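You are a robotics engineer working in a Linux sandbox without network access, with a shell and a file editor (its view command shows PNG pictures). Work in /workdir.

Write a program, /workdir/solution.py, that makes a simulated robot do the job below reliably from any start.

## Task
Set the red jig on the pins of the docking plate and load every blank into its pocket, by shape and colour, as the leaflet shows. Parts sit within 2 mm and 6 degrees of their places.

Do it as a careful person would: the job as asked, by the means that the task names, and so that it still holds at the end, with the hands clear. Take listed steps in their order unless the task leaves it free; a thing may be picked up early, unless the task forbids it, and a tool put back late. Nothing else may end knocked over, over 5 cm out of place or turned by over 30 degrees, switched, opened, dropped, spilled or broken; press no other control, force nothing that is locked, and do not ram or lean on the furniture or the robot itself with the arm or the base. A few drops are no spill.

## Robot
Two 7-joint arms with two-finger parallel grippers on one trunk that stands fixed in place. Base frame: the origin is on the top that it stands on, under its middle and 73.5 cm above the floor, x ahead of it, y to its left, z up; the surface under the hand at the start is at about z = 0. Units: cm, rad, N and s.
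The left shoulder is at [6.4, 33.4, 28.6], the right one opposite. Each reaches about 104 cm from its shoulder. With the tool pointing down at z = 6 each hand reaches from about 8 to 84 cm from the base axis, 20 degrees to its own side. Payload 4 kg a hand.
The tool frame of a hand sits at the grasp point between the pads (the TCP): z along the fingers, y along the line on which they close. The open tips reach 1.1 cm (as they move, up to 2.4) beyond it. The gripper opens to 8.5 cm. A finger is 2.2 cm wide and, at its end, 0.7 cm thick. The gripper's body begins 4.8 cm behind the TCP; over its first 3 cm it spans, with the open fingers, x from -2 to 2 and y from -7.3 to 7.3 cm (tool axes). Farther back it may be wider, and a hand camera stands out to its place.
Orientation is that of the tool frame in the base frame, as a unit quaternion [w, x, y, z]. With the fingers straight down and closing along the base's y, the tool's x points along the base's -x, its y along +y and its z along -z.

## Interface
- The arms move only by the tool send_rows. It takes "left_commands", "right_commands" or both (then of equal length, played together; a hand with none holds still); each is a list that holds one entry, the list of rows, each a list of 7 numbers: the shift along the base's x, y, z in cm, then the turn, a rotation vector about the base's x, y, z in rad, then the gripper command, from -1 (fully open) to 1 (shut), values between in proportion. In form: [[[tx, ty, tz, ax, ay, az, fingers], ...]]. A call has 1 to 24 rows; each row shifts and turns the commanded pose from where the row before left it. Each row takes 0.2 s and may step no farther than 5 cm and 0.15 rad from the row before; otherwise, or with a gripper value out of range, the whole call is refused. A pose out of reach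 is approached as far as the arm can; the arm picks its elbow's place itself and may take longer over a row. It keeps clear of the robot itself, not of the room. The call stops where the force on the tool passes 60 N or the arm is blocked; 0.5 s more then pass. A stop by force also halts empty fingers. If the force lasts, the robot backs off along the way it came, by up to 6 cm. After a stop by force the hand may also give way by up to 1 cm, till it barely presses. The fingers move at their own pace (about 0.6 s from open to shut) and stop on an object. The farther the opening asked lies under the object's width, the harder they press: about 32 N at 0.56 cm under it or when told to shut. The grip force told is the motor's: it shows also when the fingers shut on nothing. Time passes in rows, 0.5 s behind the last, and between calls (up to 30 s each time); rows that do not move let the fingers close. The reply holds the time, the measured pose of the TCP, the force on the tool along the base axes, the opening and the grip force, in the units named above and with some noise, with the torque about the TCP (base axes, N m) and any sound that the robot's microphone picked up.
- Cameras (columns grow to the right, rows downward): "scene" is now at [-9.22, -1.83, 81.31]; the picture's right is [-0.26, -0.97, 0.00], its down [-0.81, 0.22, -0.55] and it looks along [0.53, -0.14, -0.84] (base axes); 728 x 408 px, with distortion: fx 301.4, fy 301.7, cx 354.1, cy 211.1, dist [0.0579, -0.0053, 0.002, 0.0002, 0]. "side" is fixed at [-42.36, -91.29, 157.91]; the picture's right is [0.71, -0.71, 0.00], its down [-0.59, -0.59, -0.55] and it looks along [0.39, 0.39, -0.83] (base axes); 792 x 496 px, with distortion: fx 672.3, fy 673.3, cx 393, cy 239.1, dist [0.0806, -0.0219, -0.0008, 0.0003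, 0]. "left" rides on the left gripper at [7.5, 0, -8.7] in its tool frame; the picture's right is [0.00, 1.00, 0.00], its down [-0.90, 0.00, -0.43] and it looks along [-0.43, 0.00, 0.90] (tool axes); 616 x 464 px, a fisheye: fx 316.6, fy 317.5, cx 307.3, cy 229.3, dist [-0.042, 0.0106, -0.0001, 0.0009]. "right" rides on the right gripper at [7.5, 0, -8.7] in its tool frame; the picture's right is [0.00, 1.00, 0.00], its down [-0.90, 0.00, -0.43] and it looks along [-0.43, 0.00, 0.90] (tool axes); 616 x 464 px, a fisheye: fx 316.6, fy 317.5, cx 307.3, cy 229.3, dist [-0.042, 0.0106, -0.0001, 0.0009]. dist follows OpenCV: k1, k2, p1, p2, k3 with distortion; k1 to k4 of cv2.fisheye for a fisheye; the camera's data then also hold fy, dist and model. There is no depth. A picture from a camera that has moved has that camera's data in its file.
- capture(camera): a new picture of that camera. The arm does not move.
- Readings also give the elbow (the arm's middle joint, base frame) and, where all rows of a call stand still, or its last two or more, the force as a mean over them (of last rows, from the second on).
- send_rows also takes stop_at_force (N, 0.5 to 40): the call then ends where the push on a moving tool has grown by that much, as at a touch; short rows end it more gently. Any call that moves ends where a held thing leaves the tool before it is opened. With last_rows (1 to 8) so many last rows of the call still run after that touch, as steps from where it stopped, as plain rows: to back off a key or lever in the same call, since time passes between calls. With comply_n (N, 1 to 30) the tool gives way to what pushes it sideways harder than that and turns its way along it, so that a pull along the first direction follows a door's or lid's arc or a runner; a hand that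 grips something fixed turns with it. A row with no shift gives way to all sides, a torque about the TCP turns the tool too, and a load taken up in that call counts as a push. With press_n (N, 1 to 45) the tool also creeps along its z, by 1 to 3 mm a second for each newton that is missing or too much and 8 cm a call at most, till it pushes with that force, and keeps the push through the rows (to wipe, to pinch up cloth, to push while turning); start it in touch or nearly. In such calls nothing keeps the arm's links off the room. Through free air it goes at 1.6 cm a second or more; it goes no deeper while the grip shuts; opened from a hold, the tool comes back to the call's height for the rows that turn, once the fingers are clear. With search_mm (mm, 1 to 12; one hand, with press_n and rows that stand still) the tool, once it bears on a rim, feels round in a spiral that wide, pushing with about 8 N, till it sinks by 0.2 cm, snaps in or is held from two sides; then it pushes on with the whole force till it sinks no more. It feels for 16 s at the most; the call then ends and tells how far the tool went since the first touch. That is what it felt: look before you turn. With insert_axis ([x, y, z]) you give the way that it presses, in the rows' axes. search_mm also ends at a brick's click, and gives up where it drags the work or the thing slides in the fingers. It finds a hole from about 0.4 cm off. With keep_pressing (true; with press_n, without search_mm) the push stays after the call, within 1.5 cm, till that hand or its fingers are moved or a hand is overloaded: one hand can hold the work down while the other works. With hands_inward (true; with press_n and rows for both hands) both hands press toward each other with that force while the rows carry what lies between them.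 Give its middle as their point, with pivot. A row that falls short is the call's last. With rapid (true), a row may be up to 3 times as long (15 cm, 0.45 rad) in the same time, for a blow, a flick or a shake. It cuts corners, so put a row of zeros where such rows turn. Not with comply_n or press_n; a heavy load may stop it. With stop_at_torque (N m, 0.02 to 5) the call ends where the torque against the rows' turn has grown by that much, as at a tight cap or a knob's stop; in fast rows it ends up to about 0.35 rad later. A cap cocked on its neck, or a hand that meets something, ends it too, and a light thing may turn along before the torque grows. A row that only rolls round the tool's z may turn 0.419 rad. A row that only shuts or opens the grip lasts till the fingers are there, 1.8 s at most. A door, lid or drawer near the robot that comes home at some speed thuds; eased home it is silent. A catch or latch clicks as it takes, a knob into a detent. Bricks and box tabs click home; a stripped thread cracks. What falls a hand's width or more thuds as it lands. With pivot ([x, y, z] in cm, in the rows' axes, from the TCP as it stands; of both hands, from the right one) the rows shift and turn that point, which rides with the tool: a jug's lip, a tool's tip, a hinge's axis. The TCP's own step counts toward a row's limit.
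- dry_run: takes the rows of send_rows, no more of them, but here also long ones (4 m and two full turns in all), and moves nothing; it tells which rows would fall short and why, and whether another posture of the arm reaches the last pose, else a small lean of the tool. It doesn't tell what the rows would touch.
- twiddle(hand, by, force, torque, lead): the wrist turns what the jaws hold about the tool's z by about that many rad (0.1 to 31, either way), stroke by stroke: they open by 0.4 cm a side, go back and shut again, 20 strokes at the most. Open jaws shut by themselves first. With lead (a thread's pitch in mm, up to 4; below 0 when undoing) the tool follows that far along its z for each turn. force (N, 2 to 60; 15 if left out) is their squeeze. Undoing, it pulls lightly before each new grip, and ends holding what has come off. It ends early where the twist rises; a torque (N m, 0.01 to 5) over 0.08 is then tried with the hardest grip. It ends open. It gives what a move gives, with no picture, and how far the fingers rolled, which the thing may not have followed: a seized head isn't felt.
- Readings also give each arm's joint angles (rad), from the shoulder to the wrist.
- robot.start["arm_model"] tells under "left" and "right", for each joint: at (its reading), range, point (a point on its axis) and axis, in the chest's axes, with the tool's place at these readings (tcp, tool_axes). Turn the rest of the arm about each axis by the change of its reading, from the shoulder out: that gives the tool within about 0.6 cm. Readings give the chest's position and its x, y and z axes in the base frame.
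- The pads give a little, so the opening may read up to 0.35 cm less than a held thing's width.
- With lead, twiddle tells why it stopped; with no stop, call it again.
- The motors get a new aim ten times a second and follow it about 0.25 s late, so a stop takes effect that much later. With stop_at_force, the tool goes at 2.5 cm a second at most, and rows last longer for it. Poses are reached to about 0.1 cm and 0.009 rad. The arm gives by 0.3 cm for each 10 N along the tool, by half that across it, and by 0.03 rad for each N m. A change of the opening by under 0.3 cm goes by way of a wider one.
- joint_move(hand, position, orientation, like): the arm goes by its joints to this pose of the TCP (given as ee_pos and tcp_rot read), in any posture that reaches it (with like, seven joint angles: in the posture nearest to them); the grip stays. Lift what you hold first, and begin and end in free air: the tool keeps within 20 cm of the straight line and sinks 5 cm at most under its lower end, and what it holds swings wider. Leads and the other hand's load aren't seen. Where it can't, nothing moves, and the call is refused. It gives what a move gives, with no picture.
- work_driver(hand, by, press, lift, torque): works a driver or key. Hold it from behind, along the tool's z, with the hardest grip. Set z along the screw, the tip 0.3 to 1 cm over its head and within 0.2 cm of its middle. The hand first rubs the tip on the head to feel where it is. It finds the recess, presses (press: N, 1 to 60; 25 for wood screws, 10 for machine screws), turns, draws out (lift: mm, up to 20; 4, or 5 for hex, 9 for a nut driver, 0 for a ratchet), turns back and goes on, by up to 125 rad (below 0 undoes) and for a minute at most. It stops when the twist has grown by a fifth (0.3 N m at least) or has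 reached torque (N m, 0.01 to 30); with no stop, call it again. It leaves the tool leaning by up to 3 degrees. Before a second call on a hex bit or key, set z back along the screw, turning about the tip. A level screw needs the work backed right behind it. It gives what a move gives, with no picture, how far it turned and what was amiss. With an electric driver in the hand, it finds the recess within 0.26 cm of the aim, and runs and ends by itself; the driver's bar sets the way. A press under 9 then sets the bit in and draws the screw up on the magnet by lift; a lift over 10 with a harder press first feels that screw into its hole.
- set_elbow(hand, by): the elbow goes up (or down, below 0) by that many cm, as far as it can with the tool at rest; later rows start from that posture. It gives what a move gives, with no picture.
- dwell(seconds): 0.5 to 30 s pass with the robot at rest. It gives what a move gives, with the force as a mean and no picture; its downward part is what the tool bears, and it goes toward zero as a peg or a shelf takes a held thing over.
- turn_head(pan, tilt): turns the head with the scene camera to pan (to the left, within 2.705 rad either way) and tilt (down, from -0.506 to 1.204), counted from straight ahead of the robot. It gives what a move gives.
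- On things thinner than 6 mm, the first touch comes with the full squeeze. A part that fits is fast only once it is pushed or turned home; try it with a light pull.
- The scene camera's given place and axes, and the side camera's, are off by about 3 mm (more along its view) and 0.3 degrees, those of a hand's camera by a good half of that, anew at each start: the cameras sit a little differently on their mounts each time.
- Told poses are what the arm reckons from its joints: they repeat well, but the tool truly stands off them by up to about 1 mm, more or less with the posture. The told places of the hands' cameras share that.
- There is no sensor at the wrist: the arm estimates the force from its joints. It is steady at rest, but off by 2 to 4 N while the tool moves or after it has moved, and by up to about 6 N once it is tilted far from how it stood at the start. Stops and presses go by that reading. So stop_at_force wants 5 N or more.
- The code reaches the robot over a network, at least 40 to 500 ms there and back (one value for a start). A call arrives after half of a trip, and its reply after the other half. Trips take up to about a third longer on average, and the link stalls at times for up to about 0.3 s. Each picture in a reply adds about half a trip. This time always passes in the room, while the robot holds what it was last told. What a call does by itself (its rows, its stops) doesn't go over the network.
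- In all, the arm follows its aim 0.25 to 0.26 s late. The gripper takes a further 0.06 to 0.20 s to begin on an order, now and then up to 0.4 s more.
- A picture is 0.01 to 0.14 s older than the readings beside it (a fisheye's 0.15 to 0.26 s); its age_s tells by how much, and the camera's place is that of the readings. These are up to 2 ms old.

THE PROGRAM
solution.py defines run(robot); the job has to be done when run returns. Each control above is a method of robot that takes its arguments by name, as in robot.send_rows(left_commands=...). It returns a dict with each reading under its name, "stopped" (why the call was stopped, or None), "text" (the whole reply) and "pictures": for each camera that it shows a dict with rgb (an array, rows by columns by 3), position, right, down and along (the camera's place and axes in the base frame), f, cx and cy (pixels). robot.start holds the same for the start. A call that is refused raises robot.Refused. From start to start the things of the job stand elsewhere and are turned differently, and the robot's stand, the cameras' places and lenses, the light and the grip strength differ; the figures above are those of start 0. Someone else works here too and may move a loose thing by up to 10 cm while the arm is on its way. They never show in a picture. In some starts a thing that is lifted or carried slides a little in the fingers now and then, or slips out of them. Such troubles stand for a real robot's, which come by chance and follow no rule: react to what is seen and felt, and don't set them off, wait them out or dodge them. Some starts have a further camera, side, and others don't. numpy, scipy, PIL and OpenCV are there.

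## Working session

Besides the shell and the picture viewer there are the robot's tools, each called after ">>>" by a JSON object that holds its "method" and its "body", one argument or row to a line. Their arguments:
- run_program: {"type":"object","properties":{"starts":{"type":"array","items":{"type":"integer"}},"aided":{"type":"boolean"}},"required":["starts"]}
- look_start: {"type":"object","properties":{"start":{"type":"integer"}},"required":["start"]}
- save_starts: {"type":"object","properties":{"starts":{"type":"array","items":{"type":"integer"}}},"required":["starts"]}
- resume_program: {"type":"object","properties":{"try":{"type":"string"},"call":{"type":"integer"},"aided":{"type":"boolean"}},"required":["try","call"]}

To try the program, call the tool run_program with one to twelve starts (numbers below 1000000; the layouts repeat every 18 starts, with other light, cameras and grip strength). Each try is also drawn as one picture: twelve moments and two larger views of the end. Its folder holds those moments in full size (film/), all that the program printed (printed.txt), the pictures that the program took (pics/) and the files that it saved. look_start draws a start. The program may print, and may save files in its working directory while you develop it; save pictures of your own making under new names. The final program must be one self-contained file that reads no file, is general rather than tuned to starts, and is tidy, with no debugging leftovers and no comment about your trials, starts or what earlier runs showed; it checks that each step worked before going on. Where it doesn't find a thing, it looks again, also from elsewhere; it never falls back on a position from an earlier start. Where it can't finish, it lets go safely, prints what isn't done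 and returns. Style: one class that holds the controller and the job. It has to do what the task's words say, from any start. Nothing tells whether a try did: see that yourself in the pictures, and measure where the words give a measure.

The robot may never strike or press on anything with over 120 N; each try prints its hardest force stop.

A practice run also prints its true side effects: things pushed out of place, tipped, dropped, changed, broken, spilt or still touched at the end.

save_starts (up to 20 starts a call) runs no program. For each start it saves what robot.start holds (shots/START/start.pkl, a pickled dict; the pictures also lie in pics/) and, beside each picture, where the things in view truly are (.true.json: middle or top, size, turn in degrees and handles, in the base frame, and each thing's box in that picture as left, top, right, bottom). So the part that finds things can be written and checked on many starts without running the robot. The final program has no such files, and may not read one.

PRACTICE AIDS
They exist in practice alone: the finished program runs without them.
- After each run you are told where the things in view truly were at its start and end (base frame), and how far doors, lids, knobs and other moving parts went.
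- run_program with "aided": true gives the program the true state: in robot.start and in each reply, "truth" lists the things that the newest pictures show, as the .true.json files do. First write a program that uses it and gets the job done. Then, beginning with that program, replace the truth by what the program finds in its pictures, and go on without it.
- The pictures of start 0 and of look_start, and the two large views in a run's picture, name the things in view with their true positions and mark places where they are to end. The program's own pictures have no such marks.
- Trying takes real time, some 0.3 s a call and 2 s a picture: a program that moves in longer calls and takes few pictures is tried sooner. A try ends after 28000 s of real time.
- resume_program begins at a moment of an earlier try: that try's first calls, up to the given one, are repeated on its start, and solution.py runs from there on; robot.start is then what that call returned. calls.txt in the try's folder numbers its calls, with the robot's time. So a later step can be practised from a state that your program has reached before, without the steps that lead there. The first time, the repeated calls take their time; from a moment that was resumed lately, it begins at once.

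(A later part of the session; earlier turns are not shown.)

>>> {"method": "run_program", "body": {
  "starts": [5,16,9],
  "aided": true
}}

```text
start 5: the program ran to its end; ended at 610 s after 286 calls; force stops 0; side effects: none; picture: runs/009_start5/film.png
truly, at the start (base frame, cm): red jig middle [32.7, 38.6, 1.7], turned 130.0 degrees; white name blank middle [37.4, -37.7, 0.7], turned -11.0 degrees; white name blank middle [35.5, -15.1, 0.7], turned -178.0 degrees; white name blank middle [59.9, -17.9, 0.7], turned -104.0 degrees; white name blank middle [29.5, -17.0, 0.7], turned -99.0 degrees; blue hexagon blank middle [48.6, -19.6, 0.7], turned 116.0 degrees; yellow hexagon blank middle [30.8, -35.7, 0.7], turned -150.0 degrees; yellow hexagon blank middle [15.7, -10.8, 0.7], turned -127.0 degrees; blue hexagon blank middle [42.6, -28.3, 0.7], turned 39.0 degrees; gold round blank middle [21.7, -10.5, 0.7], turned -98.0 degrees; black round blank middle [23.8, -31.9, 0.7], turned 23.0 degrees; gold round blank middle [31.8, -9.8, 0.7], turned -101.0 degrees; black round blank middle [30.3, -24.2, 0.7], turned 139.0 degrees; beech shield blank middle [42.5, -21.9, 0.7], turned -121.0 degrees; beech shield blank middle [16.2, -33.7, 0.7], turned 0.0 degrees; beech shield blank middle [44.9, -13.6, 0.7], turned -75.0 degrees
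truly, at the end (base frame, cm): red jig middle [36.0, 6.0, 2.5], turned -90.0 degrees; white name blank middle [44.2, 3.1, 1.9], turned 90.0 degrees; white name blank middle [44.2, 8.9, 1.9], turned -90.0 degrees; white name blank middle [44.2, -2.7, 1.9], turned 90.0 degrees; white name blank middle [44.2, 14.7, 1.9], turned -90.0 degrees; blue hexagon blank middle [39.6, -2.7, 1.9], turned 90.0 degrees; yellow hexagon blank middle [39.6, 8.9, 1.9], turned 150.0 degrees; yellow hexagon blank middle [39.6, 3.1, 1.9], turned -90.0 degrees; blue hexagon blank middle [39.6, 14.7, 1.9], turned 90.0 degrees; gold round blank middle [32.4, 14.7, 1.9], turned -99.0 degrees; black round blank middle [32.4, -2.7, 1.9], turned 24.0 degrees; gold round blank middle [32.4, 3.1, 1.9], turned -11.0 degrees; black round blank middle [32.4, 8.9, 1.9], turned 168.0 degrees; beech shield blank middle [27.8, 8.8, 1.9], turned -90.0 degrees; beech shield blank middle [27.8, 3.1, 1.9], turned -90.0 degrees; beech shield blank middle [27.8, 14.8, 1.9], turned 90.0 degrees
/look_at/capture
  [279] t596/1249 travel/follow/move/send  r 17 [36.007  6.045 14.81  -2.219 -0.008  0.002] w 8.51 F [0.1, 2.3, 0.1] q [ 1.   0.6  0.1  1.6 -0.1  1.   0.1]  
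  [280] capture right _run_code/inspect/look_round/look_at/capture
  [282] t601/1258 travel/follow/move/send  r 17 [35.892  6.033 14.79   2.271  0.004 -0.   ] w 8.51 F [-1.9, 1.1, 0.3] q [ 1.3  0.6  0.6  1.6 -0.4  1.1 -1.5]  
  [283] capture right _run_code/inspect/look_round/look_at/capture
SEAT 0 white True 0.97 135 [-0.04  0.03 -0.04 -0.    0.   -0.01] TRUE-est [ 0.07  0.02 -0.  ] yaw 0.0 tilt 0
SEAT 1 white True 0.97 149 [-0.04  0.02 -0.03  0.   -0.   -0.  ] TRUE-est [ 0.07  0.02 -0.  ] yaw 0.0 tilt 0
SEAT 2 white True 0.97 134 [-0.04  0.02 -0.01 -0.    0.03 -0.01] TRUE-est [ 0.07  0.02 -0.  ] yaw 0.0 tilt 0
SEAT 3 white True 1.00 116 [-0.04  0.03 -0.02 -0.    0.03  0.  ] TRUE-est [ 0.07  0.02 -0.  ] yaw 0.0 tilt 0
SEAT 4 blue True 0.96 107 [-0.05 -0.01  0.04  0.01 -0.02  0.  ] TRUE-est [ 0.07  0.02 -0.  ] yaw 0.0 tilt 0
SEAT 5 yellow True 0.99 103 [ 0.01  0.08 -0.05 -0.   -0.02 -0.03] TRUE-est [ 0.07  0.02 -0.  ] yaw 0.0 tilt 0
SEAT 6 yellow True 0.99 111 [-0.03  0.06 -0.02  0.   -0.    0.03] TRUE-est [ 0.07  0.02 -0.  ] yaw 0.0 tilt 0
SEAT 7 blue True 0.97 101 [-0.09  0.04 -0.11  0.01  0.01 -0.06] TRUE-est [ 0.07  0.02 -0.  ] yaw 0.0 tilt 0
SEAT 8 gold True 0.98 98 [-0.    0.06 -0.11  0.   -0.03  0.07] TRUE-est [ 0.07  0.02 -0.  ] yaw 6.0 tilt 0
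SEAT 9 black True 0.89 98 [-0.05  0.08 -0.13  0.    0.03  0.04] TRUE-est [ 0.07  0.02 -0.  ] yaw 3.0 tilt 0
SEAT 10 gold True 0.96 92 [-0.05  0.04 -0.04  0.    0.01  0.05] TRUE-est [ 0.07  0.02 -0.  ] yaw 4.0 tilt 0
SEAT 11 black True 0.94 83 [-0.09  0.11 -0.02  0.    0.03  0.03] TRUE-est [ 0.07  0.02 -0.  ] yaw -6.0 tilt 0
SEAT 12 beech True 0.97 99 [-0.01  0.05 -0.01 -0.   -0.02 -0.01] TRUE-est [ 0.07  0.04 -0.  ] yaw 0.0 tilt 0
SEAT 13 beech True 0.99 122 [ 0.01  0.03 -0.01  0.    0.03  0.02] TRUE-est [ 0.07 -0.   -0.  ] yaw 0.0 tilt 0
SEAT 14 beech True 0.99 101 [ 0.02  0.09 -0.   -0.    0.02  0.01] TRUE-est [ 0.07  0.1  -0.  ] yaw 0.0 tilt 0
  [285] t606/1267 travel/follow/move/send  r 19 [ 45.956 -47.958  27.97    2.272   0.001  -0.002] w 8.51 F [-1.8, -0.9, 0.1] q [ 0.2  0.4  0.8  1.5 -0.3  1.4 -0.2]  
  [286] t610/1271 _run_code/finish/park/unwind joint_move r 0 [ 45.999 -47.94   27.99    2.272   0.003  -0.003] w 8.51 F [0.0, 0.1, -0.9] q [-0.4  0.3 -0.   1.5  0.   1.3 -0.5]  
The jig is docked and loaded.
REAL 1271 s, calls 286

start 16: the program ran to its end; ended at 486 s after 302 calls; force stops 0; side effects: none; picture: runs/009_start16/film.png
truly, at the start (base frame, cm): red jig middle [30.0, 47.7, 1.7], turned 177.0 degrees; white name blank middle [42.6, -38.8, 0.7], turned 6.0 degrees; white name blank middle [7.5, -3.2, 0.7], turned -97.0 degrees; white name blank middle [52.3, -23.1, 0.7], turned -58.0 degrees; white name blank middle [41.1, -28.8, 0.7], turned -137.0 degrees; blue hexagon blank middle [50.5, -2.9, 0.7], turned 50.0 degrees; yellow hexagon blank middle [29.5, -30.1, 0.7], turned 83.0 degrees; yellow hexagon blank middle [22.0, -13.8, 0.7], turned -143.0 degrees; blue hexagon blank middle [62.4, -25.2, 0.7],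 turned -93.0 degrees; gold round blank middle [33.6, -22.9, 0.7], turned -156.0 degrees; black round blank middle [15.2, -15.6, 0.7], turned -87.0 degrees; gold round blank middle [29.1, -13.8, 0.7], turned -83.0 degrees; black round blank middle [44.8, -17.8, 0.7], turned -101.0 degrees; beech shield blank middle [43.7, -22.9, 0.7], turned 22.0 degrees; beech shield blank middle [20.8, -23.2, 0.7], turned -177.0 degrees; beech shield blank middle [34.7, -9.9, 0.7], turned 45.0 degrees
truly, at the end (base frame, cm): red jig middle [36.0, 6.0, 2.5], turned -90.0 degrees; white name blank middle [44.2, 3.1, 1.9], turned 90.0 degrees; white name blank middle [44.2, -2.7, 1.9], turned 90.0 degrees; white name blank middle [44.2, 8.9, 1.9], turned -90.0 degrees; white name blank middle [44.2, 14.7, 1.9], turned -90.0 degrees; blue hexagon blank middle [39.6, -2.6, 1.9], turned 30.0 degrees; yellow hexagon blank middle [39.6, 3.1, 1.9], turned -150.0 degrees; yellow hexagon blank middle [39.6, 8.9, 1.9], turned -30.0 degrees; blue hexagon blank middle [39.6, 14.7, 1.9], turned 30.0 degrees; gold round blank middle [32.4, 3.1, 1.9], turned -126.0 degrees; black round blank middle [32.4, -2.7, 1.9], turned -57.0 degrees; gold round blank middle [32.4, 14.7, 1.9], turned -53.0 degrees; black round blank middle [32.4, 8.9, 1.9], turned -41.0 degrees; beech shield blank middle [27.8, 14.8, 1.9], turned 90.0 degrees; beech shield blank middle [27.8, 8.8, 1.9], turned -90.0 degrees; beech shield blank middle [27.8, 3.0, 1.9], turned -90.0 degrees
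/look_round/look_at/capture
  [295] t476/946 travel/follow/move/send  r 17 [36.151  6.05  14.8   -2.215  0.004  0.003] w 8.52 F [-1.0, 0.0, 1.2] q [ 0.8  0.6 -0.2  1.5  0.2  1.  -0.1]  
  [296] capture right _run_code/inspect/look_round/look_at/capture
  [298] t480/952 travel/follow/move/send  r 17 [36.158  6.063 14.8   -0.419 -0.001 -0.004] w 8.52 F [-1.0, 0.3, 1.6] q [ 0.5  0.7 -0.7  1.5  0.5  1.1  1.4]  
  [299] capture right _run_code/inspect/look_round/look_at/capture
SEAT 0 white True 1.00 143 [-0.01  0.07  0.04  0.   -0.    0.02] TRUE-est [-0.2 -0.1 -0. ] yaw 0.1 tilt 0
SEAT 1 white True 1.00 153 [-0.01  0.04 -0.02 -0.    0.02  0.01] TRUE-est [-0.18 -0.1  -0.  ] yaw 0.1 tilt 0
SEAT 2 white True 0.99 137 [-0.05  0.04  0.01  0.01 -0.02 -0.02] TRUE-est [-0.17 -0.1  -0.  ] yaw 0.1 tilt 0
SEAT 3 white True 0.99 136 [-0.08  0.12  0.02 -0.   -0.   -0.01] TRUE-est [-0.15 -0.1  -0.  ] yaw 0.1 tilt 0
SEAT 4 blue True 0.96 108 [-0.02  0.06  0.03 -0.    0.01  0.01] TRUE-est [-0.2  -0.11 -0.  ] yaw 0.1 tilt 0
SEAT 5 yellow True 1.00 104 [ 0.02  0.08 -0.02  0.    0.01  0.01] TRUE-est [-0.18 -0.11 -0.  ] yaw 0.1 tilt 0
SEAT 6 yellow True 0.99 111 [ 0.02  0.05 -0.01 -0.01 -0.01  0.02] TRUE-est [-0.17 -0.11 -0.  ] yaw 0.1 tilt 0
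SEAT 7 blue True 0.93 97 [-0.05  0.13 -0.03  0.    0.01  0.  ] TRUE-est [-0.15 -0.01 -0.  ] yaw 0.1 tilt 0
SEAT 8 gold True 0.99 97 [ 0.03  0.06 -0.04  0.   -0.02  0.05] TRUE-est [-0.2  -0.13 -0.  ] yaw 7.1 tilt 0
SEAT 9 black True 0.84 91 [-0.01  0.08 -0.1   0.    0.04  0.  ] TRUE-est [-0.18 -0.13 -0.  ] yaw 4.1 tilt 0
SEAT 10 gold True 0.98 96 [ 0.01  0.11 -0.07  0.   -0.   -0.05] TRUE-est [-0.17 -0.13 -0.  ] yaw -5.9 tilt 0
SEAT 11 black True 0.88 81 [-0.03  0.07 -0.18  0.   -0.03 -0.05] TRUE-est [-0.15 -0.13 -0.  ] yaw 3.1 tilt 0
SEAT 12 beech True 1.00 108 [-0.01  0.01  0.07  0.    0.01 -0.  ] TRUE-est [-0.2  -0.12 -0.  ] yaw 0.1 tilt 0
SEAT 13 beech True 1.00 123 [ 0.05  0.08  0.07 -0.   -0.02 -0.02] TRUE-est [-0.18 -0.16 -0.  ] yaw 0.1 tilt 0
SEAT 14 beech True 1.00 102 [ 0.05  0.04  0.03 -0.01 -0.02 -0.01] TRUE-est [-0.17 -0.16 -0.  ] yaw 0.1 tilt 0
  [300] t482/956 finish/park/travel/raise_elbow set_elbow r 0 [36.158  6.113 14.81  -0.419 -0.001 -0.004] w 8.52 F [-0.8, -1.0, 2.2] q [ 0.7  0.6 -0.4  1.5  0.3  1.1  1.6]  
  [302] t486/961 travel/follow/move/send  r 19 [ 46.032 -48.115  28.03   -1.198  -0.002   0.003] w 8.52 F [-0.7, -0.2, 0.7] q [-0.4  0.3 -0.1  1.5  0.   1.3  2.3]  
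The jig is docked and loaded.
REAL 961 s, calls 302

start 9: the program ran to its end; ended at 813 s after 460 calls; force stops 0; side effects: jig blank is still touched; picture: runs/009_start9/film.png
truly, at the start (base frame, cm): red jig middle [24.0, 8.8, 1.7], turned -62.0 degrees; white name blank middle [31.3, -71.8, 0.7], turned -97.0 degrees; white name blank middle [0.6, -40.7, 0.7], turned -59.0 degrees; white name blank middle [39.2, -46.6, 0.7], turned -87.0 degrees; white name blank middle [29.1, -62.2, 0.7], turned -142.0 degrees; blue hexagon blank middle [33.5, -43.6, 0.7], turned -82.0 degrees; yellow hexagon blank middle [3.1, -66.2, 0.7], turned -86.0 degrees; yellow hexagon blank middle [6.4, -53.0, 0.7], turned -37.0 degrees; blue hexagon blank middle [37.0, -60.0, 0.7], turned 132.0 degrees; gold round blank middle [19.5, -55.2, 0.7], turned 160.0 degrees; black round blank middle [13.5, -63.9, 0.7], turned -24.0 degrees; gold round blank middle [12.1, -27.6, 0.7], turned 0.0 degrees; black round blank middle [13.4, -58.4, 0.7], turned -125.0 degrees; beech shield blank middle [16.0, -42.2, 0.7], turned -138.0 degrees; beech shield blank middle [22.5, -71.6, 0.7], turned 83.0 degrees; beech shield blank middle [40.1, -41.4, 0.7], turned 9.0 degrees
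truly, at the end (base frame, cm): red jig middle [26.0, -24.0, 2.5], turned -90.0 degrees; white name blank middle [34.2, -26.9, 1.9], turned 90.0 degrees; white name blank middle [34.2, -32.7, 1.9], turned 91.0 degrees; white name blank middle [34.2, -21.1, 1.9], turned -90.0 degrees; white name blank middle [34.3, -15.3, 1.9], turned -90.0 degrees; blue hexagon blank middle [29.7, -32.7, 1.9], turned -90.0 degrees; yellow hexagon blank middle [29.6, -21.1, 1.9], turned 30.0 degrees; yellow hexagon blank middle [6.4, -53.0, 0.7], turned -37.0 degrees; blue hexagon blank middle [29.6, -15.3, 1.9], turned -150.0 degrees; gold round blank middle [22.4, -15.3, 1.9], turned -81.0 degrees; black round blank middle [22.5, -32.7, 1.9], turned 83.0 degrees; gold round blank middle [22.4, -26.9, 1.9], turned 0.0 degrees; black round blank middle [22.5, -21.1, 1.9], turned -5.0 degrees; beech shield blank middle [16.0, -42.2, 0.7], turned -138.0 degrees; beech shield blank middle [22.6, -71.6, 0.7], turned 83.0 degrees; beech shield blank middle [40.1, -41.4, 0.7], turned 9.0 degrees
 -0.4  0.3 -0.2]  
   hook error lower TypeError('must be real number, not NoneType')
Traceback (most recent call last):
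  File "solution.py", line 1347, in run
    self.bring(index)
    ~~~~~~~~~~^^^^^^^
  File "solution.py", line 1304, in bring
    self.take(kind, self.target_of(index))
    ~~~~~~~~~^^^^^^^^^^^^^^^^^^^^^^^^^^^^^
  File "solution.py", line 1158, in take
    return self.grip(plan)
           ~~~~~~~~~^^^^^^
  File "solution.py", line 1180, in grip
    self.follow(plan.carry)
    ~~~~~~~~~~~^^^^^^^^^^^^
  File "solution.py", line 729, in follow
    if not self.move(*path, stride=stride, rest=2):
           ~~~~~~~~~^^^^^^^^^^^^^^^^^^^^^^^^^^^^^^
  File "solution.py", line 721, in move
    arrived = self.send(rows + self.rest(rest), **options)
  File "solution.py", line 703, in send
    self.readings = self.robot.send_rows(**{self.hand + "_commands": [rows[first:first + 24]]}, **options)
                    ~~~~~~~~~~~~~~~~~~~~^^^^^^^^^^^^^^^^^^^^^^^^^^^^^^^^^^^^^^^^^^^^^^^^^^^^^^^^^^^^^^^^^^
  File "solution.py", line 1377, in call
    if _tm.time() - s.t0 > _LIMIT: raise SystemExit('out of real time')
                                   ^^^^^^^^^^^^^^^^^^^^^^^^^^^^^^^^^^^^
SystemExit: out of real time

During handling of the above exception, another exception occurred:

Traceback (most recent call last):
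  File "solution.py", line 1427, in run
    try: job.run()
         ~~~~~~~^^
  File "solution.py", line 1355, in run
    self.finish()
    ~~~~~~~~~~~^^
  File "solution.py", line 1328, in finish
    self.lower(raised(self.pose(), -8), 8)
    ~~~~~~~~~~^^^^^^^^^^^^^^^^^^^^^^^^^^^^
  File "solution.py", line 1408, in wrapped
    r = f(*a, **k); return r
  File "solution.py", line 1192, in lower
    self.move(raised(place, over), raised(place, -0.4), stride=0.3, stop_at_force=8)
    ~~~~~~~~~^^^^^^^^^^^^^^^^^^^^^^^^^^^^^^^^^^^^^^^^^^^^^^^^^^^^^^^^^^^^^^^^^^^^^^^
  File "solution.py", line 721, in move
    arrived = self.send(rows + self.rest(rest), **options)
  File "solution.py", line 703, in send
    self.readings = self.robot.send_rows(**{self.hand + "_commands": [rows[first:first + 24]]}, **options)
                    ~~~~~~~~~~~~~~~~~~~~^^^^^^^^^^^^^^^^^^^^^^^^^^^^^^^^^^^^^^^^^^^^^^^^^^^^^^^^^^^^^^^^^^
  File "solution.py", line 1377, in call
    if _tm.time() - s.t0 > _LIMIT: raise SystemExit('out of real time')
                                   ^^^^^^^^^^^^^^^^^^^^^^^^^^^^^^^^^^^^
SystemExit: out of real time
REAL 1501 s, calls 460
```

```bash
cd /workdir && ls && ls src dev runs && wc -l src/* && cat dev/build.sh
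```

```text
dev
pics
runs
shots
solution.py
src
start0
dev:
base.py
build.sh
cam.py
det_007_start0.pkl
fit0.py
layouts.pkl
layouts.py
lib.py
m1.log
m2.log
mock.py
mont.py
s1.png
s2.png
s3.png
sheet.py
src_007
src_old
t1.py
t2.py
t3.py
t4.log
t4.py
t5.py
z_dev.py

runs:
002_start0
003_start0
005_start16
006_start0
007_start0
008_start0
009_start16
009_start5
009_start9

src:
a_model.py
b_geom.py
c_vision.py
d_blanks.py
e_job.py
   70 src/a_model.py
  260 src/b_geom.py
  223 src/c_vision.py
  110 src/d_blanks.py
  696 src/e_job.py
 1359 total
#!/bin/bash
cd /workdir
cat src/[a-y]_*.py > solution.py
[ "$1" = final ] || cat dev/z_dev.py >> solution.py
python -c "import ast;ast.parse(open('solution.py').read())" && wc -l solution.py
```

```bash
cd /workdir && cat src/a_model.py src/b_geom.py
```

```text
"""Set the red jig on the docking plate's pins and load the blanks as the leaflet shows.

Lengths are in cm and angles in rad, in the base frame. A pose is (x, y, z, yaw, roll, pitch).
A thing's pose is that of the middle of its top face. A hand's pose is that of the point between
its fingertips, with z up the fingers, y along their closing line and the camera on the -x side.
"""
from functools import lru_cache
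from itertools import islice, product
from types import SimpleNamespace

import cv2
import numpy as np
from scipy.spatial.transform import Rotation

PI = np.pi


def regular(corners, radius):
    angles = np.arange(corners) * 2 * PI / corners
    return radius * np.column_stack([np.cos(angles), np.sin(angles)])


def rectangle(half_x, half_y):
    return np.array([(-half_x, -half_y), (half_x, -half_y), (half_x, half_y), (-half_x, half_y)])


# Shapes: the outline, how often it repeats in a full turn, and grips as (turn, width, x, cost).
NAME = SimpleNamespace(
    outline=np.array([(-1.9, -1.3), (1.9, -1.3), (1.9, 0.4), (1.0, 1.3), (-1.9, 1.3)]), repeats=1,
    grips=[(0, 2.6, 0, 0), (PI, 2.6, 0, 0), (PI / 2, 3.8, 0, 1.5), (-PI / 2, 3.8, 0, 1.5)])
HEXAGON = SimpleNamespace(outline=regular(6, 1.6), repeats=6, grips=[(k * PI / 3, 2.8, 0, 0) for k in range(6)])
ROUND = SimpleNamespace(outline=regular(24, 1.405), repeats=24, grips=[(k * PI / 6, 2.8, 0, 0) for k in range(12)])
SHIELD = SimpleNamespace(
    outline=np.array([(-1.8, -1.3), (0.1, -1.3), (1.1, -0.8), (1.8, 0), (1.1, 0.8), (0.1, 1.3), (-1.8, 1.3)]),
    repeats=1, grips=[(0, 2.6, -0.5, 0), (PI, 2.6, -0.5, 0), (PI / 2, 3.6, 0, 8), (-PI / 2, 3.6, 0, 8)])
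JIG = SimpleNamespace(outline=rectangle(12.2, 10.5), repeats=1, grips=[(0, 1.8, 0, 0), (PI, 1.8, 0, 0)])
BLANKS = {"white": NAME, "blue": HEXAGON, "yellow": HEXAGON, "gold": ROUND, "black": ROUND, "beech": SHIELD}
SHAPES = {**BLANKS, "jig": JIG}

# The leaflet's loading steps in their order: (colour, x, y, turn) in the jig, FRONT at the lower right.
POCKETS = [
    ("white", -8.7, 8.2, 0), ("white", -2.9, 8.2, 0), ("white", 2.9, 8.2, PI), ("white", 8.7, 8.2, PI),
    ("blue", -8.7, 3.6, 0), ("yellow", -2.9, 3.6, 0), ("yellow", 2.9, 3.6, 0), ("blue", 8.7, 3.6, 0),
    ("gold", -8.7, -3.6, 0), ("black", -2.9, -3.6, 0), ("gold", 2.9, -3.6, 0), ("black", 8.7, -3.6, 0),
    ("beech", -8.78, -8.2, PI), ("beech", -2.82, -8.2, 0), ("beech", 2.98, -8.2, 0),
]
BLANK_HEIGHT, JIG_HEIGHT, POCKET_DEPTH, POCKET_RIM = 1.4, 1.0, 0.6, 0.165
HANDLE, HANDLE_HEIGHT = rectangle(4.0, 0.9), 2.4
PLATE, PLATE_HEIGHT = rectangle(14.0, 12.0), 0.8
PINS, PIN_HEIGHT = (-11.0, 11.0), 1.5
RESTING_HEIGHTS = (1.4, 2.2, 2.6, 3.2, 4.0)  # a blank's top on: table, plate, pocket, jig, seated blank
BENCH_FRONT, BENCH_BACK, BENCH_SIDE = 47.0, 39.5, 62.0  # the free bench top, from the plate's middle
SHEET_HALF_WIDTH, SHEET_LENGTH, SHEET_SLOPE, SHEET_FOOT = 21.0, 29.7, PI / 3, 0.8
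SHEET_PICTURES = [(-5, 19.3), (5, 18.8), (15, 18.9), (-15, 6.0), (-5, 5.9), (5, 7.1), (15, 6.5)]

SHOULDERS = {"left": np.array([6.4, 33.4, 28.6]), "right": np.array([6.4, -33.4, 28.6])}
UPPER_ARM, FOREARM = 42.1, 31.4
STAND = [  # the arms' feet, and the mast's foot, neck, bracket and pole: outline, middle of the top, depth
    (regular(12, 5.7), (6, 33, 36), 36), (regular(12, 5.7), (6, -33, 36), 36), (regular(12, 5.5), (0, 0, 4.5), 4.5),
    (rectangle(3.6, 3.6), (0, 0, 9), 9), (rectangle(10.1, 2.6), (-3, 0, 11), 3.5), (rectangle(7, 2), (-4.5, 0, 99), 90)]
TIP, WRIST, FULL_OPENING = 2.37, 33.4, 8.5  # the TCP and the wrist from the fingertips

TILTS = (0.0, 0.17, -0.17, 0.35, -0.35, 0.52, -0.52, 0.78, -0.78)
LIFT = 2.2  # how high things are carried
STANDOFF, JIG_STANDOFF = 4.4, 11.0  # how far back a hand looks before it grips
GRIP_PLAY, RELEASE_PLAY = 1.2, 0.7  # how much wider than a thing the fingers open
BLANK_GRIP_LEVELS = ((-0.7, 0.0), (-0.45, 2.0), (-1.05, 0.5))  # fingertips from the top face, and cost
JIG_GRIP_LEVELS = ((0.45, 0.0),)
LIKELY, SURE = 0.57, 0.7  # scores of a blank's match
ATTEMPTS, LOOKS, SURVEYS = 8, 10, 20  # for one thing: grips, and close looks and wide looks before a grip


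# ---------------------------------------------------------------- geometry

def wrap(angle, period=2 * PI):
    return (angle + period / 2) % period - period / 2


def pose_of(x, y, z, yaw=0.0, roll=0.0, pitch=0.0):
    return np.array([x, y, z, yaw, roll, pitch], float)


def raised(pose, height):
    return pose + pose_of(0, 0, height)


def axes_of(pose):
    """The axes (columns) of one pose or of many."""
    return Rotation.from_euler("ZXY", pose[..., 3:]).as_matrix()


def pose_from(place, axes):
    return np.concatenate([place, Rotation.from_matrix(axes).as_euler("ZXY")], axis=-1)


def combined(outer, inner):
    """Poses that are given in the frame of another pose, in the frame round that one."""
    axes = axes_of(outer)
    return pose_from(outer[..., :3] + (axes @ inner[..., :3, None])[..., 0], axes @ axes_of(inner))


def inverse(pose):
    return pose_from(-pose[:3] @ axes_of(pose), axes_of(pose).T)


def apart(first, second):
    """The distance and the angle between two poses."""
    turn = Rotation.from_matrix(axes_of(first).T @ axes_of(second))
    return np.linalg.norm(first[:3] - second[:3]), turn.magnitude()


def placed(points, pose):
    """Points of a thing (rows of x, y and perhaps z) in the base frame, at one pose or at many."""
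    points = np.atleast_2d(np.asarray(points, float))
    return points @ axes_of(pose)[..., :points.shape[-1]].swapaxes(-1, -2) + pose[..., None, :3]


def seen_from(pose, points):
    """Base frame points in the level frame of a thing."""
    cos, sin = np.cos(pose[3]), np.sin(pose[3])
    return (np.asarray(points)[..., :3] - pose[:3]) @ np.array([[cos, -sin, 0], [sin, cos, 0], [0, 0, 1]])


def resting(pose, heights, tolerance):
    """A measured pose set level at one of these heights, if it is close to that."""
    height = min(heights, key=lambda height: abs(height - pose[2]))
    flat = abs(height - pose[2]) < tolerance and np.hypot(*pose[4:]) < 0.12
    return pose_of(*pose[:2], height, pose[3]) if flat else pose


def pocket_pose(index, jig):
    """The pose of a blank that sits in its pocket."""
    _, x, y, turn = POCKETS[index]
    return combined(jig, pose_of(x, y, BLANK_HEIGHT - POCKET_DEPTH, turn))


def between(path, stride, twist):
    """Poses along a path, from its first one on, at most a stride and a twist apart."""
    poses = [path[0]]
    for start, end in zip(path, path[1:]):
        turn = np.linalg.norm((end - start)[3:])
        count = int(max(np.linalg.norm((end - start)[:3]) / stride, turn / twist)) + 1
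        poses += list(np.linspace(start, end, count + 1)[1:])
    return np.array(poses)


def outline(polygon, step, z=0.0, grow=0.0, side=0):
    """Points along a polygon's sides, as rows of x, y, z, the outward normal's x, y and the side.

    With a side of 1 an edge counts only where it faces the camera, with -1 only where it doesn't.
    """
    rows = []
    for start, end in zip(polygon, np.roll(polygon, -1, axis=0)):
        length = np.linalg.norm(end - start)
        along = (end - start) / length
        normal = np.array([along[1], -along[0]])
        count = max(1, round(length / step))
        for share in (np.arange(count) + 0.5) / count:
            rows.append([*(start + share * length * along + grow * normal), z, *normal, side])
    return np.array(rows)


def prism(polygon, top, bottom):
    return np.array([(x, y, z) for x, y in polygon for z in (top, bottom)])


def polygon_gap(polygon, points):
    """How far points lie outside a convex polygon; below zero inside."""
    sides = np.roll(polygon, -1, axis=0) - polygon
    normals = sides[:, ::-1] * [1, -1] / np.linalg.norm(sides, axis=1, keepdims=True)
    return (points[..., :2] @ normals.T - (polygon * normals).sum(axis=1)).max(axis=-1)


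def solid(polygon, pose, depth=99.0, floor=False):
    """An upright prism under a pose; a floor may be approached more closely from above."""
    return SimpleNamespace(polygon=polygon, pose=pose, depth=depth, weight=4 if floor else 1)


def solid_gap(body, points):
    """How far points lie from a solid; only right up to 1 cm."""
    gaps, low = np.ones(points.shape[:-1]), points[..., 2] < body.pose[2] + 1
    local = seen_from(body.pose, points[low])
    gaps[low] = np.max([polygon_gap(body.polygon, local), body.weight * local[:, 2], -body.depth - local[:, 2]], axis=0)
    return gaps


def blank_edges(polygon, step=0.2):
    return np.vstack([outline(polygon, step), outline(polygon, 1.5 * step, -BLANK_HEIGHT, side=1)])


@lru_cache
def jig_edges(step):
    """The borders of the jig's red face, with normals that point into the red."""
    parts = [outline(JIG.outline, step) * [1, 1, 1, -1, -1, 1]]
    for colour, x, y, turn in POCKETS:
        rim = outline(SHAPES[colour].outline, 0.1, grow=POCKET_RIM)
        rim = rim[np.linspace(0, len(rim), round(11 / step), endpoint=False).astype(int)]
        parts.append(rim * np.cos(turn) + [x, y, 0, 0, 0, 0])
    return np.vstack(parts)


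@lru_cache
def skin_of(kind):
    """Points on the underside and the rim of a thing."""
    if kind != "jig":
        return outline(SHAPES[kind].outline, 0.8, -BLANK_HEIGHT)[:, :3]
    return np.array(list(product(np.linspace(-12.2, 12.2, 17), np.linspace(-10.5, 10.5, 15), [-JIG_HEIGHT])))


def body_of(kind, pose):
    """The corners of what stands out of a thing: a whole blank, or the jig's handle."""
    if kind == "jig":
        return placed(prism(HANDLE, HANDLE_HEIGHT, 0.0), pose)
    return placed(prism(SHAPES[kind].outline, 0.0, -BLANK_HEIGHT), pose)


def sheet_points(across, up):
    """Points on the leaflet's face, from the table under the middle of its foot."""
    across, up = np.broadcast_arrays(across, up)
    return np.stack([across, up * np.cos(SHEET_SLOPE), SHEET_FOOT + up * np.sin(SHEET_SLOPE)], axis=-1)


def sheet_gap(leaflet, points):
    """How far points lie from the leaflet and the room under it."""
    x, y, z = np.moveaxis(seen_from(leaflet, points), -1, 0)
    _, back, top = sheet_points(0.0, SHEET_LENGTH)
    before = np.maximum((z - SHEET_FOOT) * np.cos(SHEET_SLOPE) - y * np.sin(SHEET_SLOPE), -y)
    return np.max([np.abs(x) - SHEET_HALF_WIDTH, before, y - back, z - top], axis=0)


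def tip_rise(opening):
    """How far the fingertips draw back as the fingers open."""
    return 0.027 * max(opening - 1.5, 0) ** 2 - 0.03


def finger_sections(opening, play=0.0):
    """Cross-sections of one finger and its links in the hand's frame, from the tip up."""
    tip, inner = tip_rise(opening), (opening + play) / 2
    sections = [(tip, 1.1, inner, inner + 0.75), (tip + 0.65, 1.1, inner, inner + 0.75),
                (tip + 0.7, 1.1, inner, inner + 1.4), (tip + 3.9, 1.1, inner, inner + 1.45),
                (tip + 4.6, 1.4, inner, inner + 3.1), (7.2, 2.0, 0.0, max(5.8, inner + 3.1)), (9.7, 2.0, 0.0, 7.0)]
    return np.array([[(x, y, z) for x in (-half, 0, half) for y in (near, far)]
                     for z, half, near, far in sections])


@lru_cache
def hand_points(opening, play=0.0):
    """Points on the skin of the fingers, the hand, its cameras and the wrist, in the hand's frame."""
    sections = finger_sections(opening, play)
    finger = np.vstack([sections, (sections[2:-1] + sections[3:]) / 2]).reshape(-1, 3)
    body = [(x, y, z) for x, y in regular(8, 4.0) for z in (11.4, 14.4, 18.4, 23.4, 28.4, WRIST)]
    for xs, half_width, zs in (((-6.2, -8.0, -9.7), 1.6, (10.4, 13.9)), ((5.9,), 1.7, (10.4, 14.4)),
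                               ((-4.5, -7.6), 4.4, (16.4, 18.9))):
        body += list(product(xs, (-half_width, 0, half_width), zs))
    return np.vstack([finger, finger * [1, -1, 1], body])


def play_for(kind):
    return 2 * GRIP_PLAY if kind == "jig" else GRIP_PLAY


def tilt_cost(tilt):
    """A hand works best upright, and sees least when its camera is on the low side."""
    return 6 * np.abs(tilt) + 3 * np.maximum(-tilt, 0)


@lru_cache
def grips_of(kind):
    """All grips on a thing: the hand's poses in its frame, widths, costs, and which are alike by symmetry."""
    shape, holds, widths, costs, styles = SHAPES[kind], [], [], [], []
    levels = JIG_GRIP_LEVELS if kind == "jig" else BLANK_GRIP_LEVELS
    for (turn, width, x, cost), tilt, (level, extra) in product(shape.grips, TILTS, levels):
        back = 0.75 * np.sin(2 * tilt)
        height = level + 1.1 * abs(np.sin(tilt)) - tip_rise(width)
        holds.append(pose_of(x - back * np.cos(turn), -back * np.sin(turn), height, turn, 0, tilt))
        widths.append(width)
        costs.append(cost + extra + tilt_cost(tilt))
        styles.append((tilt, level, turn if shape.repeats == 1 else 0))
    alike = (np.array(styles)[:, None] == np.array(styles)).all(axis=2)
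    return np.array(holds), widths, np.array(costs), alike


def arm_state(hand, poses):
    """For hand poses, with the elbow up: the last joint's roll, the upper arm's lean, and the slack to the limits."""
    axes = axes_of(poses)
    reach = poses[..., :3] + WRIST * axes[..., 2] - SHOULDERS[hand]
    length, way = np.linalg.norm(reach, axis=-1), np.arctan2(reach[..., 1], reach[..., 0])
    spread = (length ** 2 + FOREARM ** 2 - UPPER_ARM ** 2) / (2 * length * FOREARM)
    slope = np.arcsin(reach[..., 2] / length) - np.arccos(np.clip(spread, -1, 1))
    forearm = np.stack([np.cos(slope) * np.cos(way), np.cos(slope) * np.sin(way), np.sin(slope)], axis=-1)
    upper = reach - FOREARM * forearm
    lean = np.arctan2(upper[..., 0] * np.cos(way) + upper[..., 1] * np.sin(way), upper[..., 2])
    x, y, z = np.moveaxis((forearm[..., None, :] @ axes)[..., 0, :], -1, 0)
    roll = np.arctan2(y, -x)
    slack = [(length - 24.8) / 4, (70.5 - length) / 6, (lean - 0.08) / 0.2,
             (1.95 - np.arccos(-z)) / 0.3, (2.9 - np.abs(roll)) / 0.4]
    return SimpleNamespace(roll=roll, lean=lean, slack=np.min(slack, axis=0))


def strain(hand, *poses):
    """The cost of how close an arm comes to its limits at these poses; endless beyond them."""
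    slack = np.min([arm_state(hand, pose).slack for pose in poses], axis=0)
    return np.where(slack < 0, np.inf, 2 * np.maximum(1 - slack, 0))


def paths_between(start, goal):
    """Paths between two poses, turning either way, at several heights and with detours; the shortest first."""
    detours = [(0, 0, 0.5, 0.5), (0, 0, 0, 1), (0, 0, 1, 0)]
    detours += [(x, y, 0.5, turned) for x, y in [*regular(8, 8), *regular(8, 20)] for turned in (0, 0.5, 1)]
    short, paths = wrap(goal[3] - start[3]), []
    for turn, rise in product((short, short - np.copysign(2 * PI, short)), (None, 0, 2.5, 7, 15, 27)):
        end = np.array([*goal[:3], start[3] + turn, *goal[4:]])
        first, last = start.copy(), end.copy()
        if rise is not None:
            first[2] = last[2] = max(start[2], end[2], min(start[2], end[2]) + rise)
        for x, y, gone, turned in detours:
            via = first + (last - first) * np.repeat([gone, turned], 3) + pose_of(x, y, 0)
            paths.append(np.array([start, first, via, last, end]))
    legs = np.diff(paths, axis=1)
    lengths = np.maximum(np.linalg.norm(legs[..., :3] * [1, 1, 2], axis=2), 20 * np.linalg.norm(legs[..., 3:], axis=2))
    order = np.argsort(lengths.sum(axis=1).round(3), kind="stable")
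    return [paths[index][[0, 1, 3, 4]] if index % len(detours) == 0 else paths[index] for index in order]


def rows_along(poses, opening):
    """Rows of send_rows that lead from the first of these hand poses through the others."""
    axes = axes_of(poses)
    shifts = np.diff(poses[:, :3] + TIP * axes[..., 2], axis=0)
    turns = Rotation.from_matrix(axes[1:] @ axes[:-1].swapaxes(1, 2)).as_rotvec()
    return np.column_stack([shifts, turns, np.full(len(turns), 1 - 2 * opening / FULL_OPENING)]).tolist()
```

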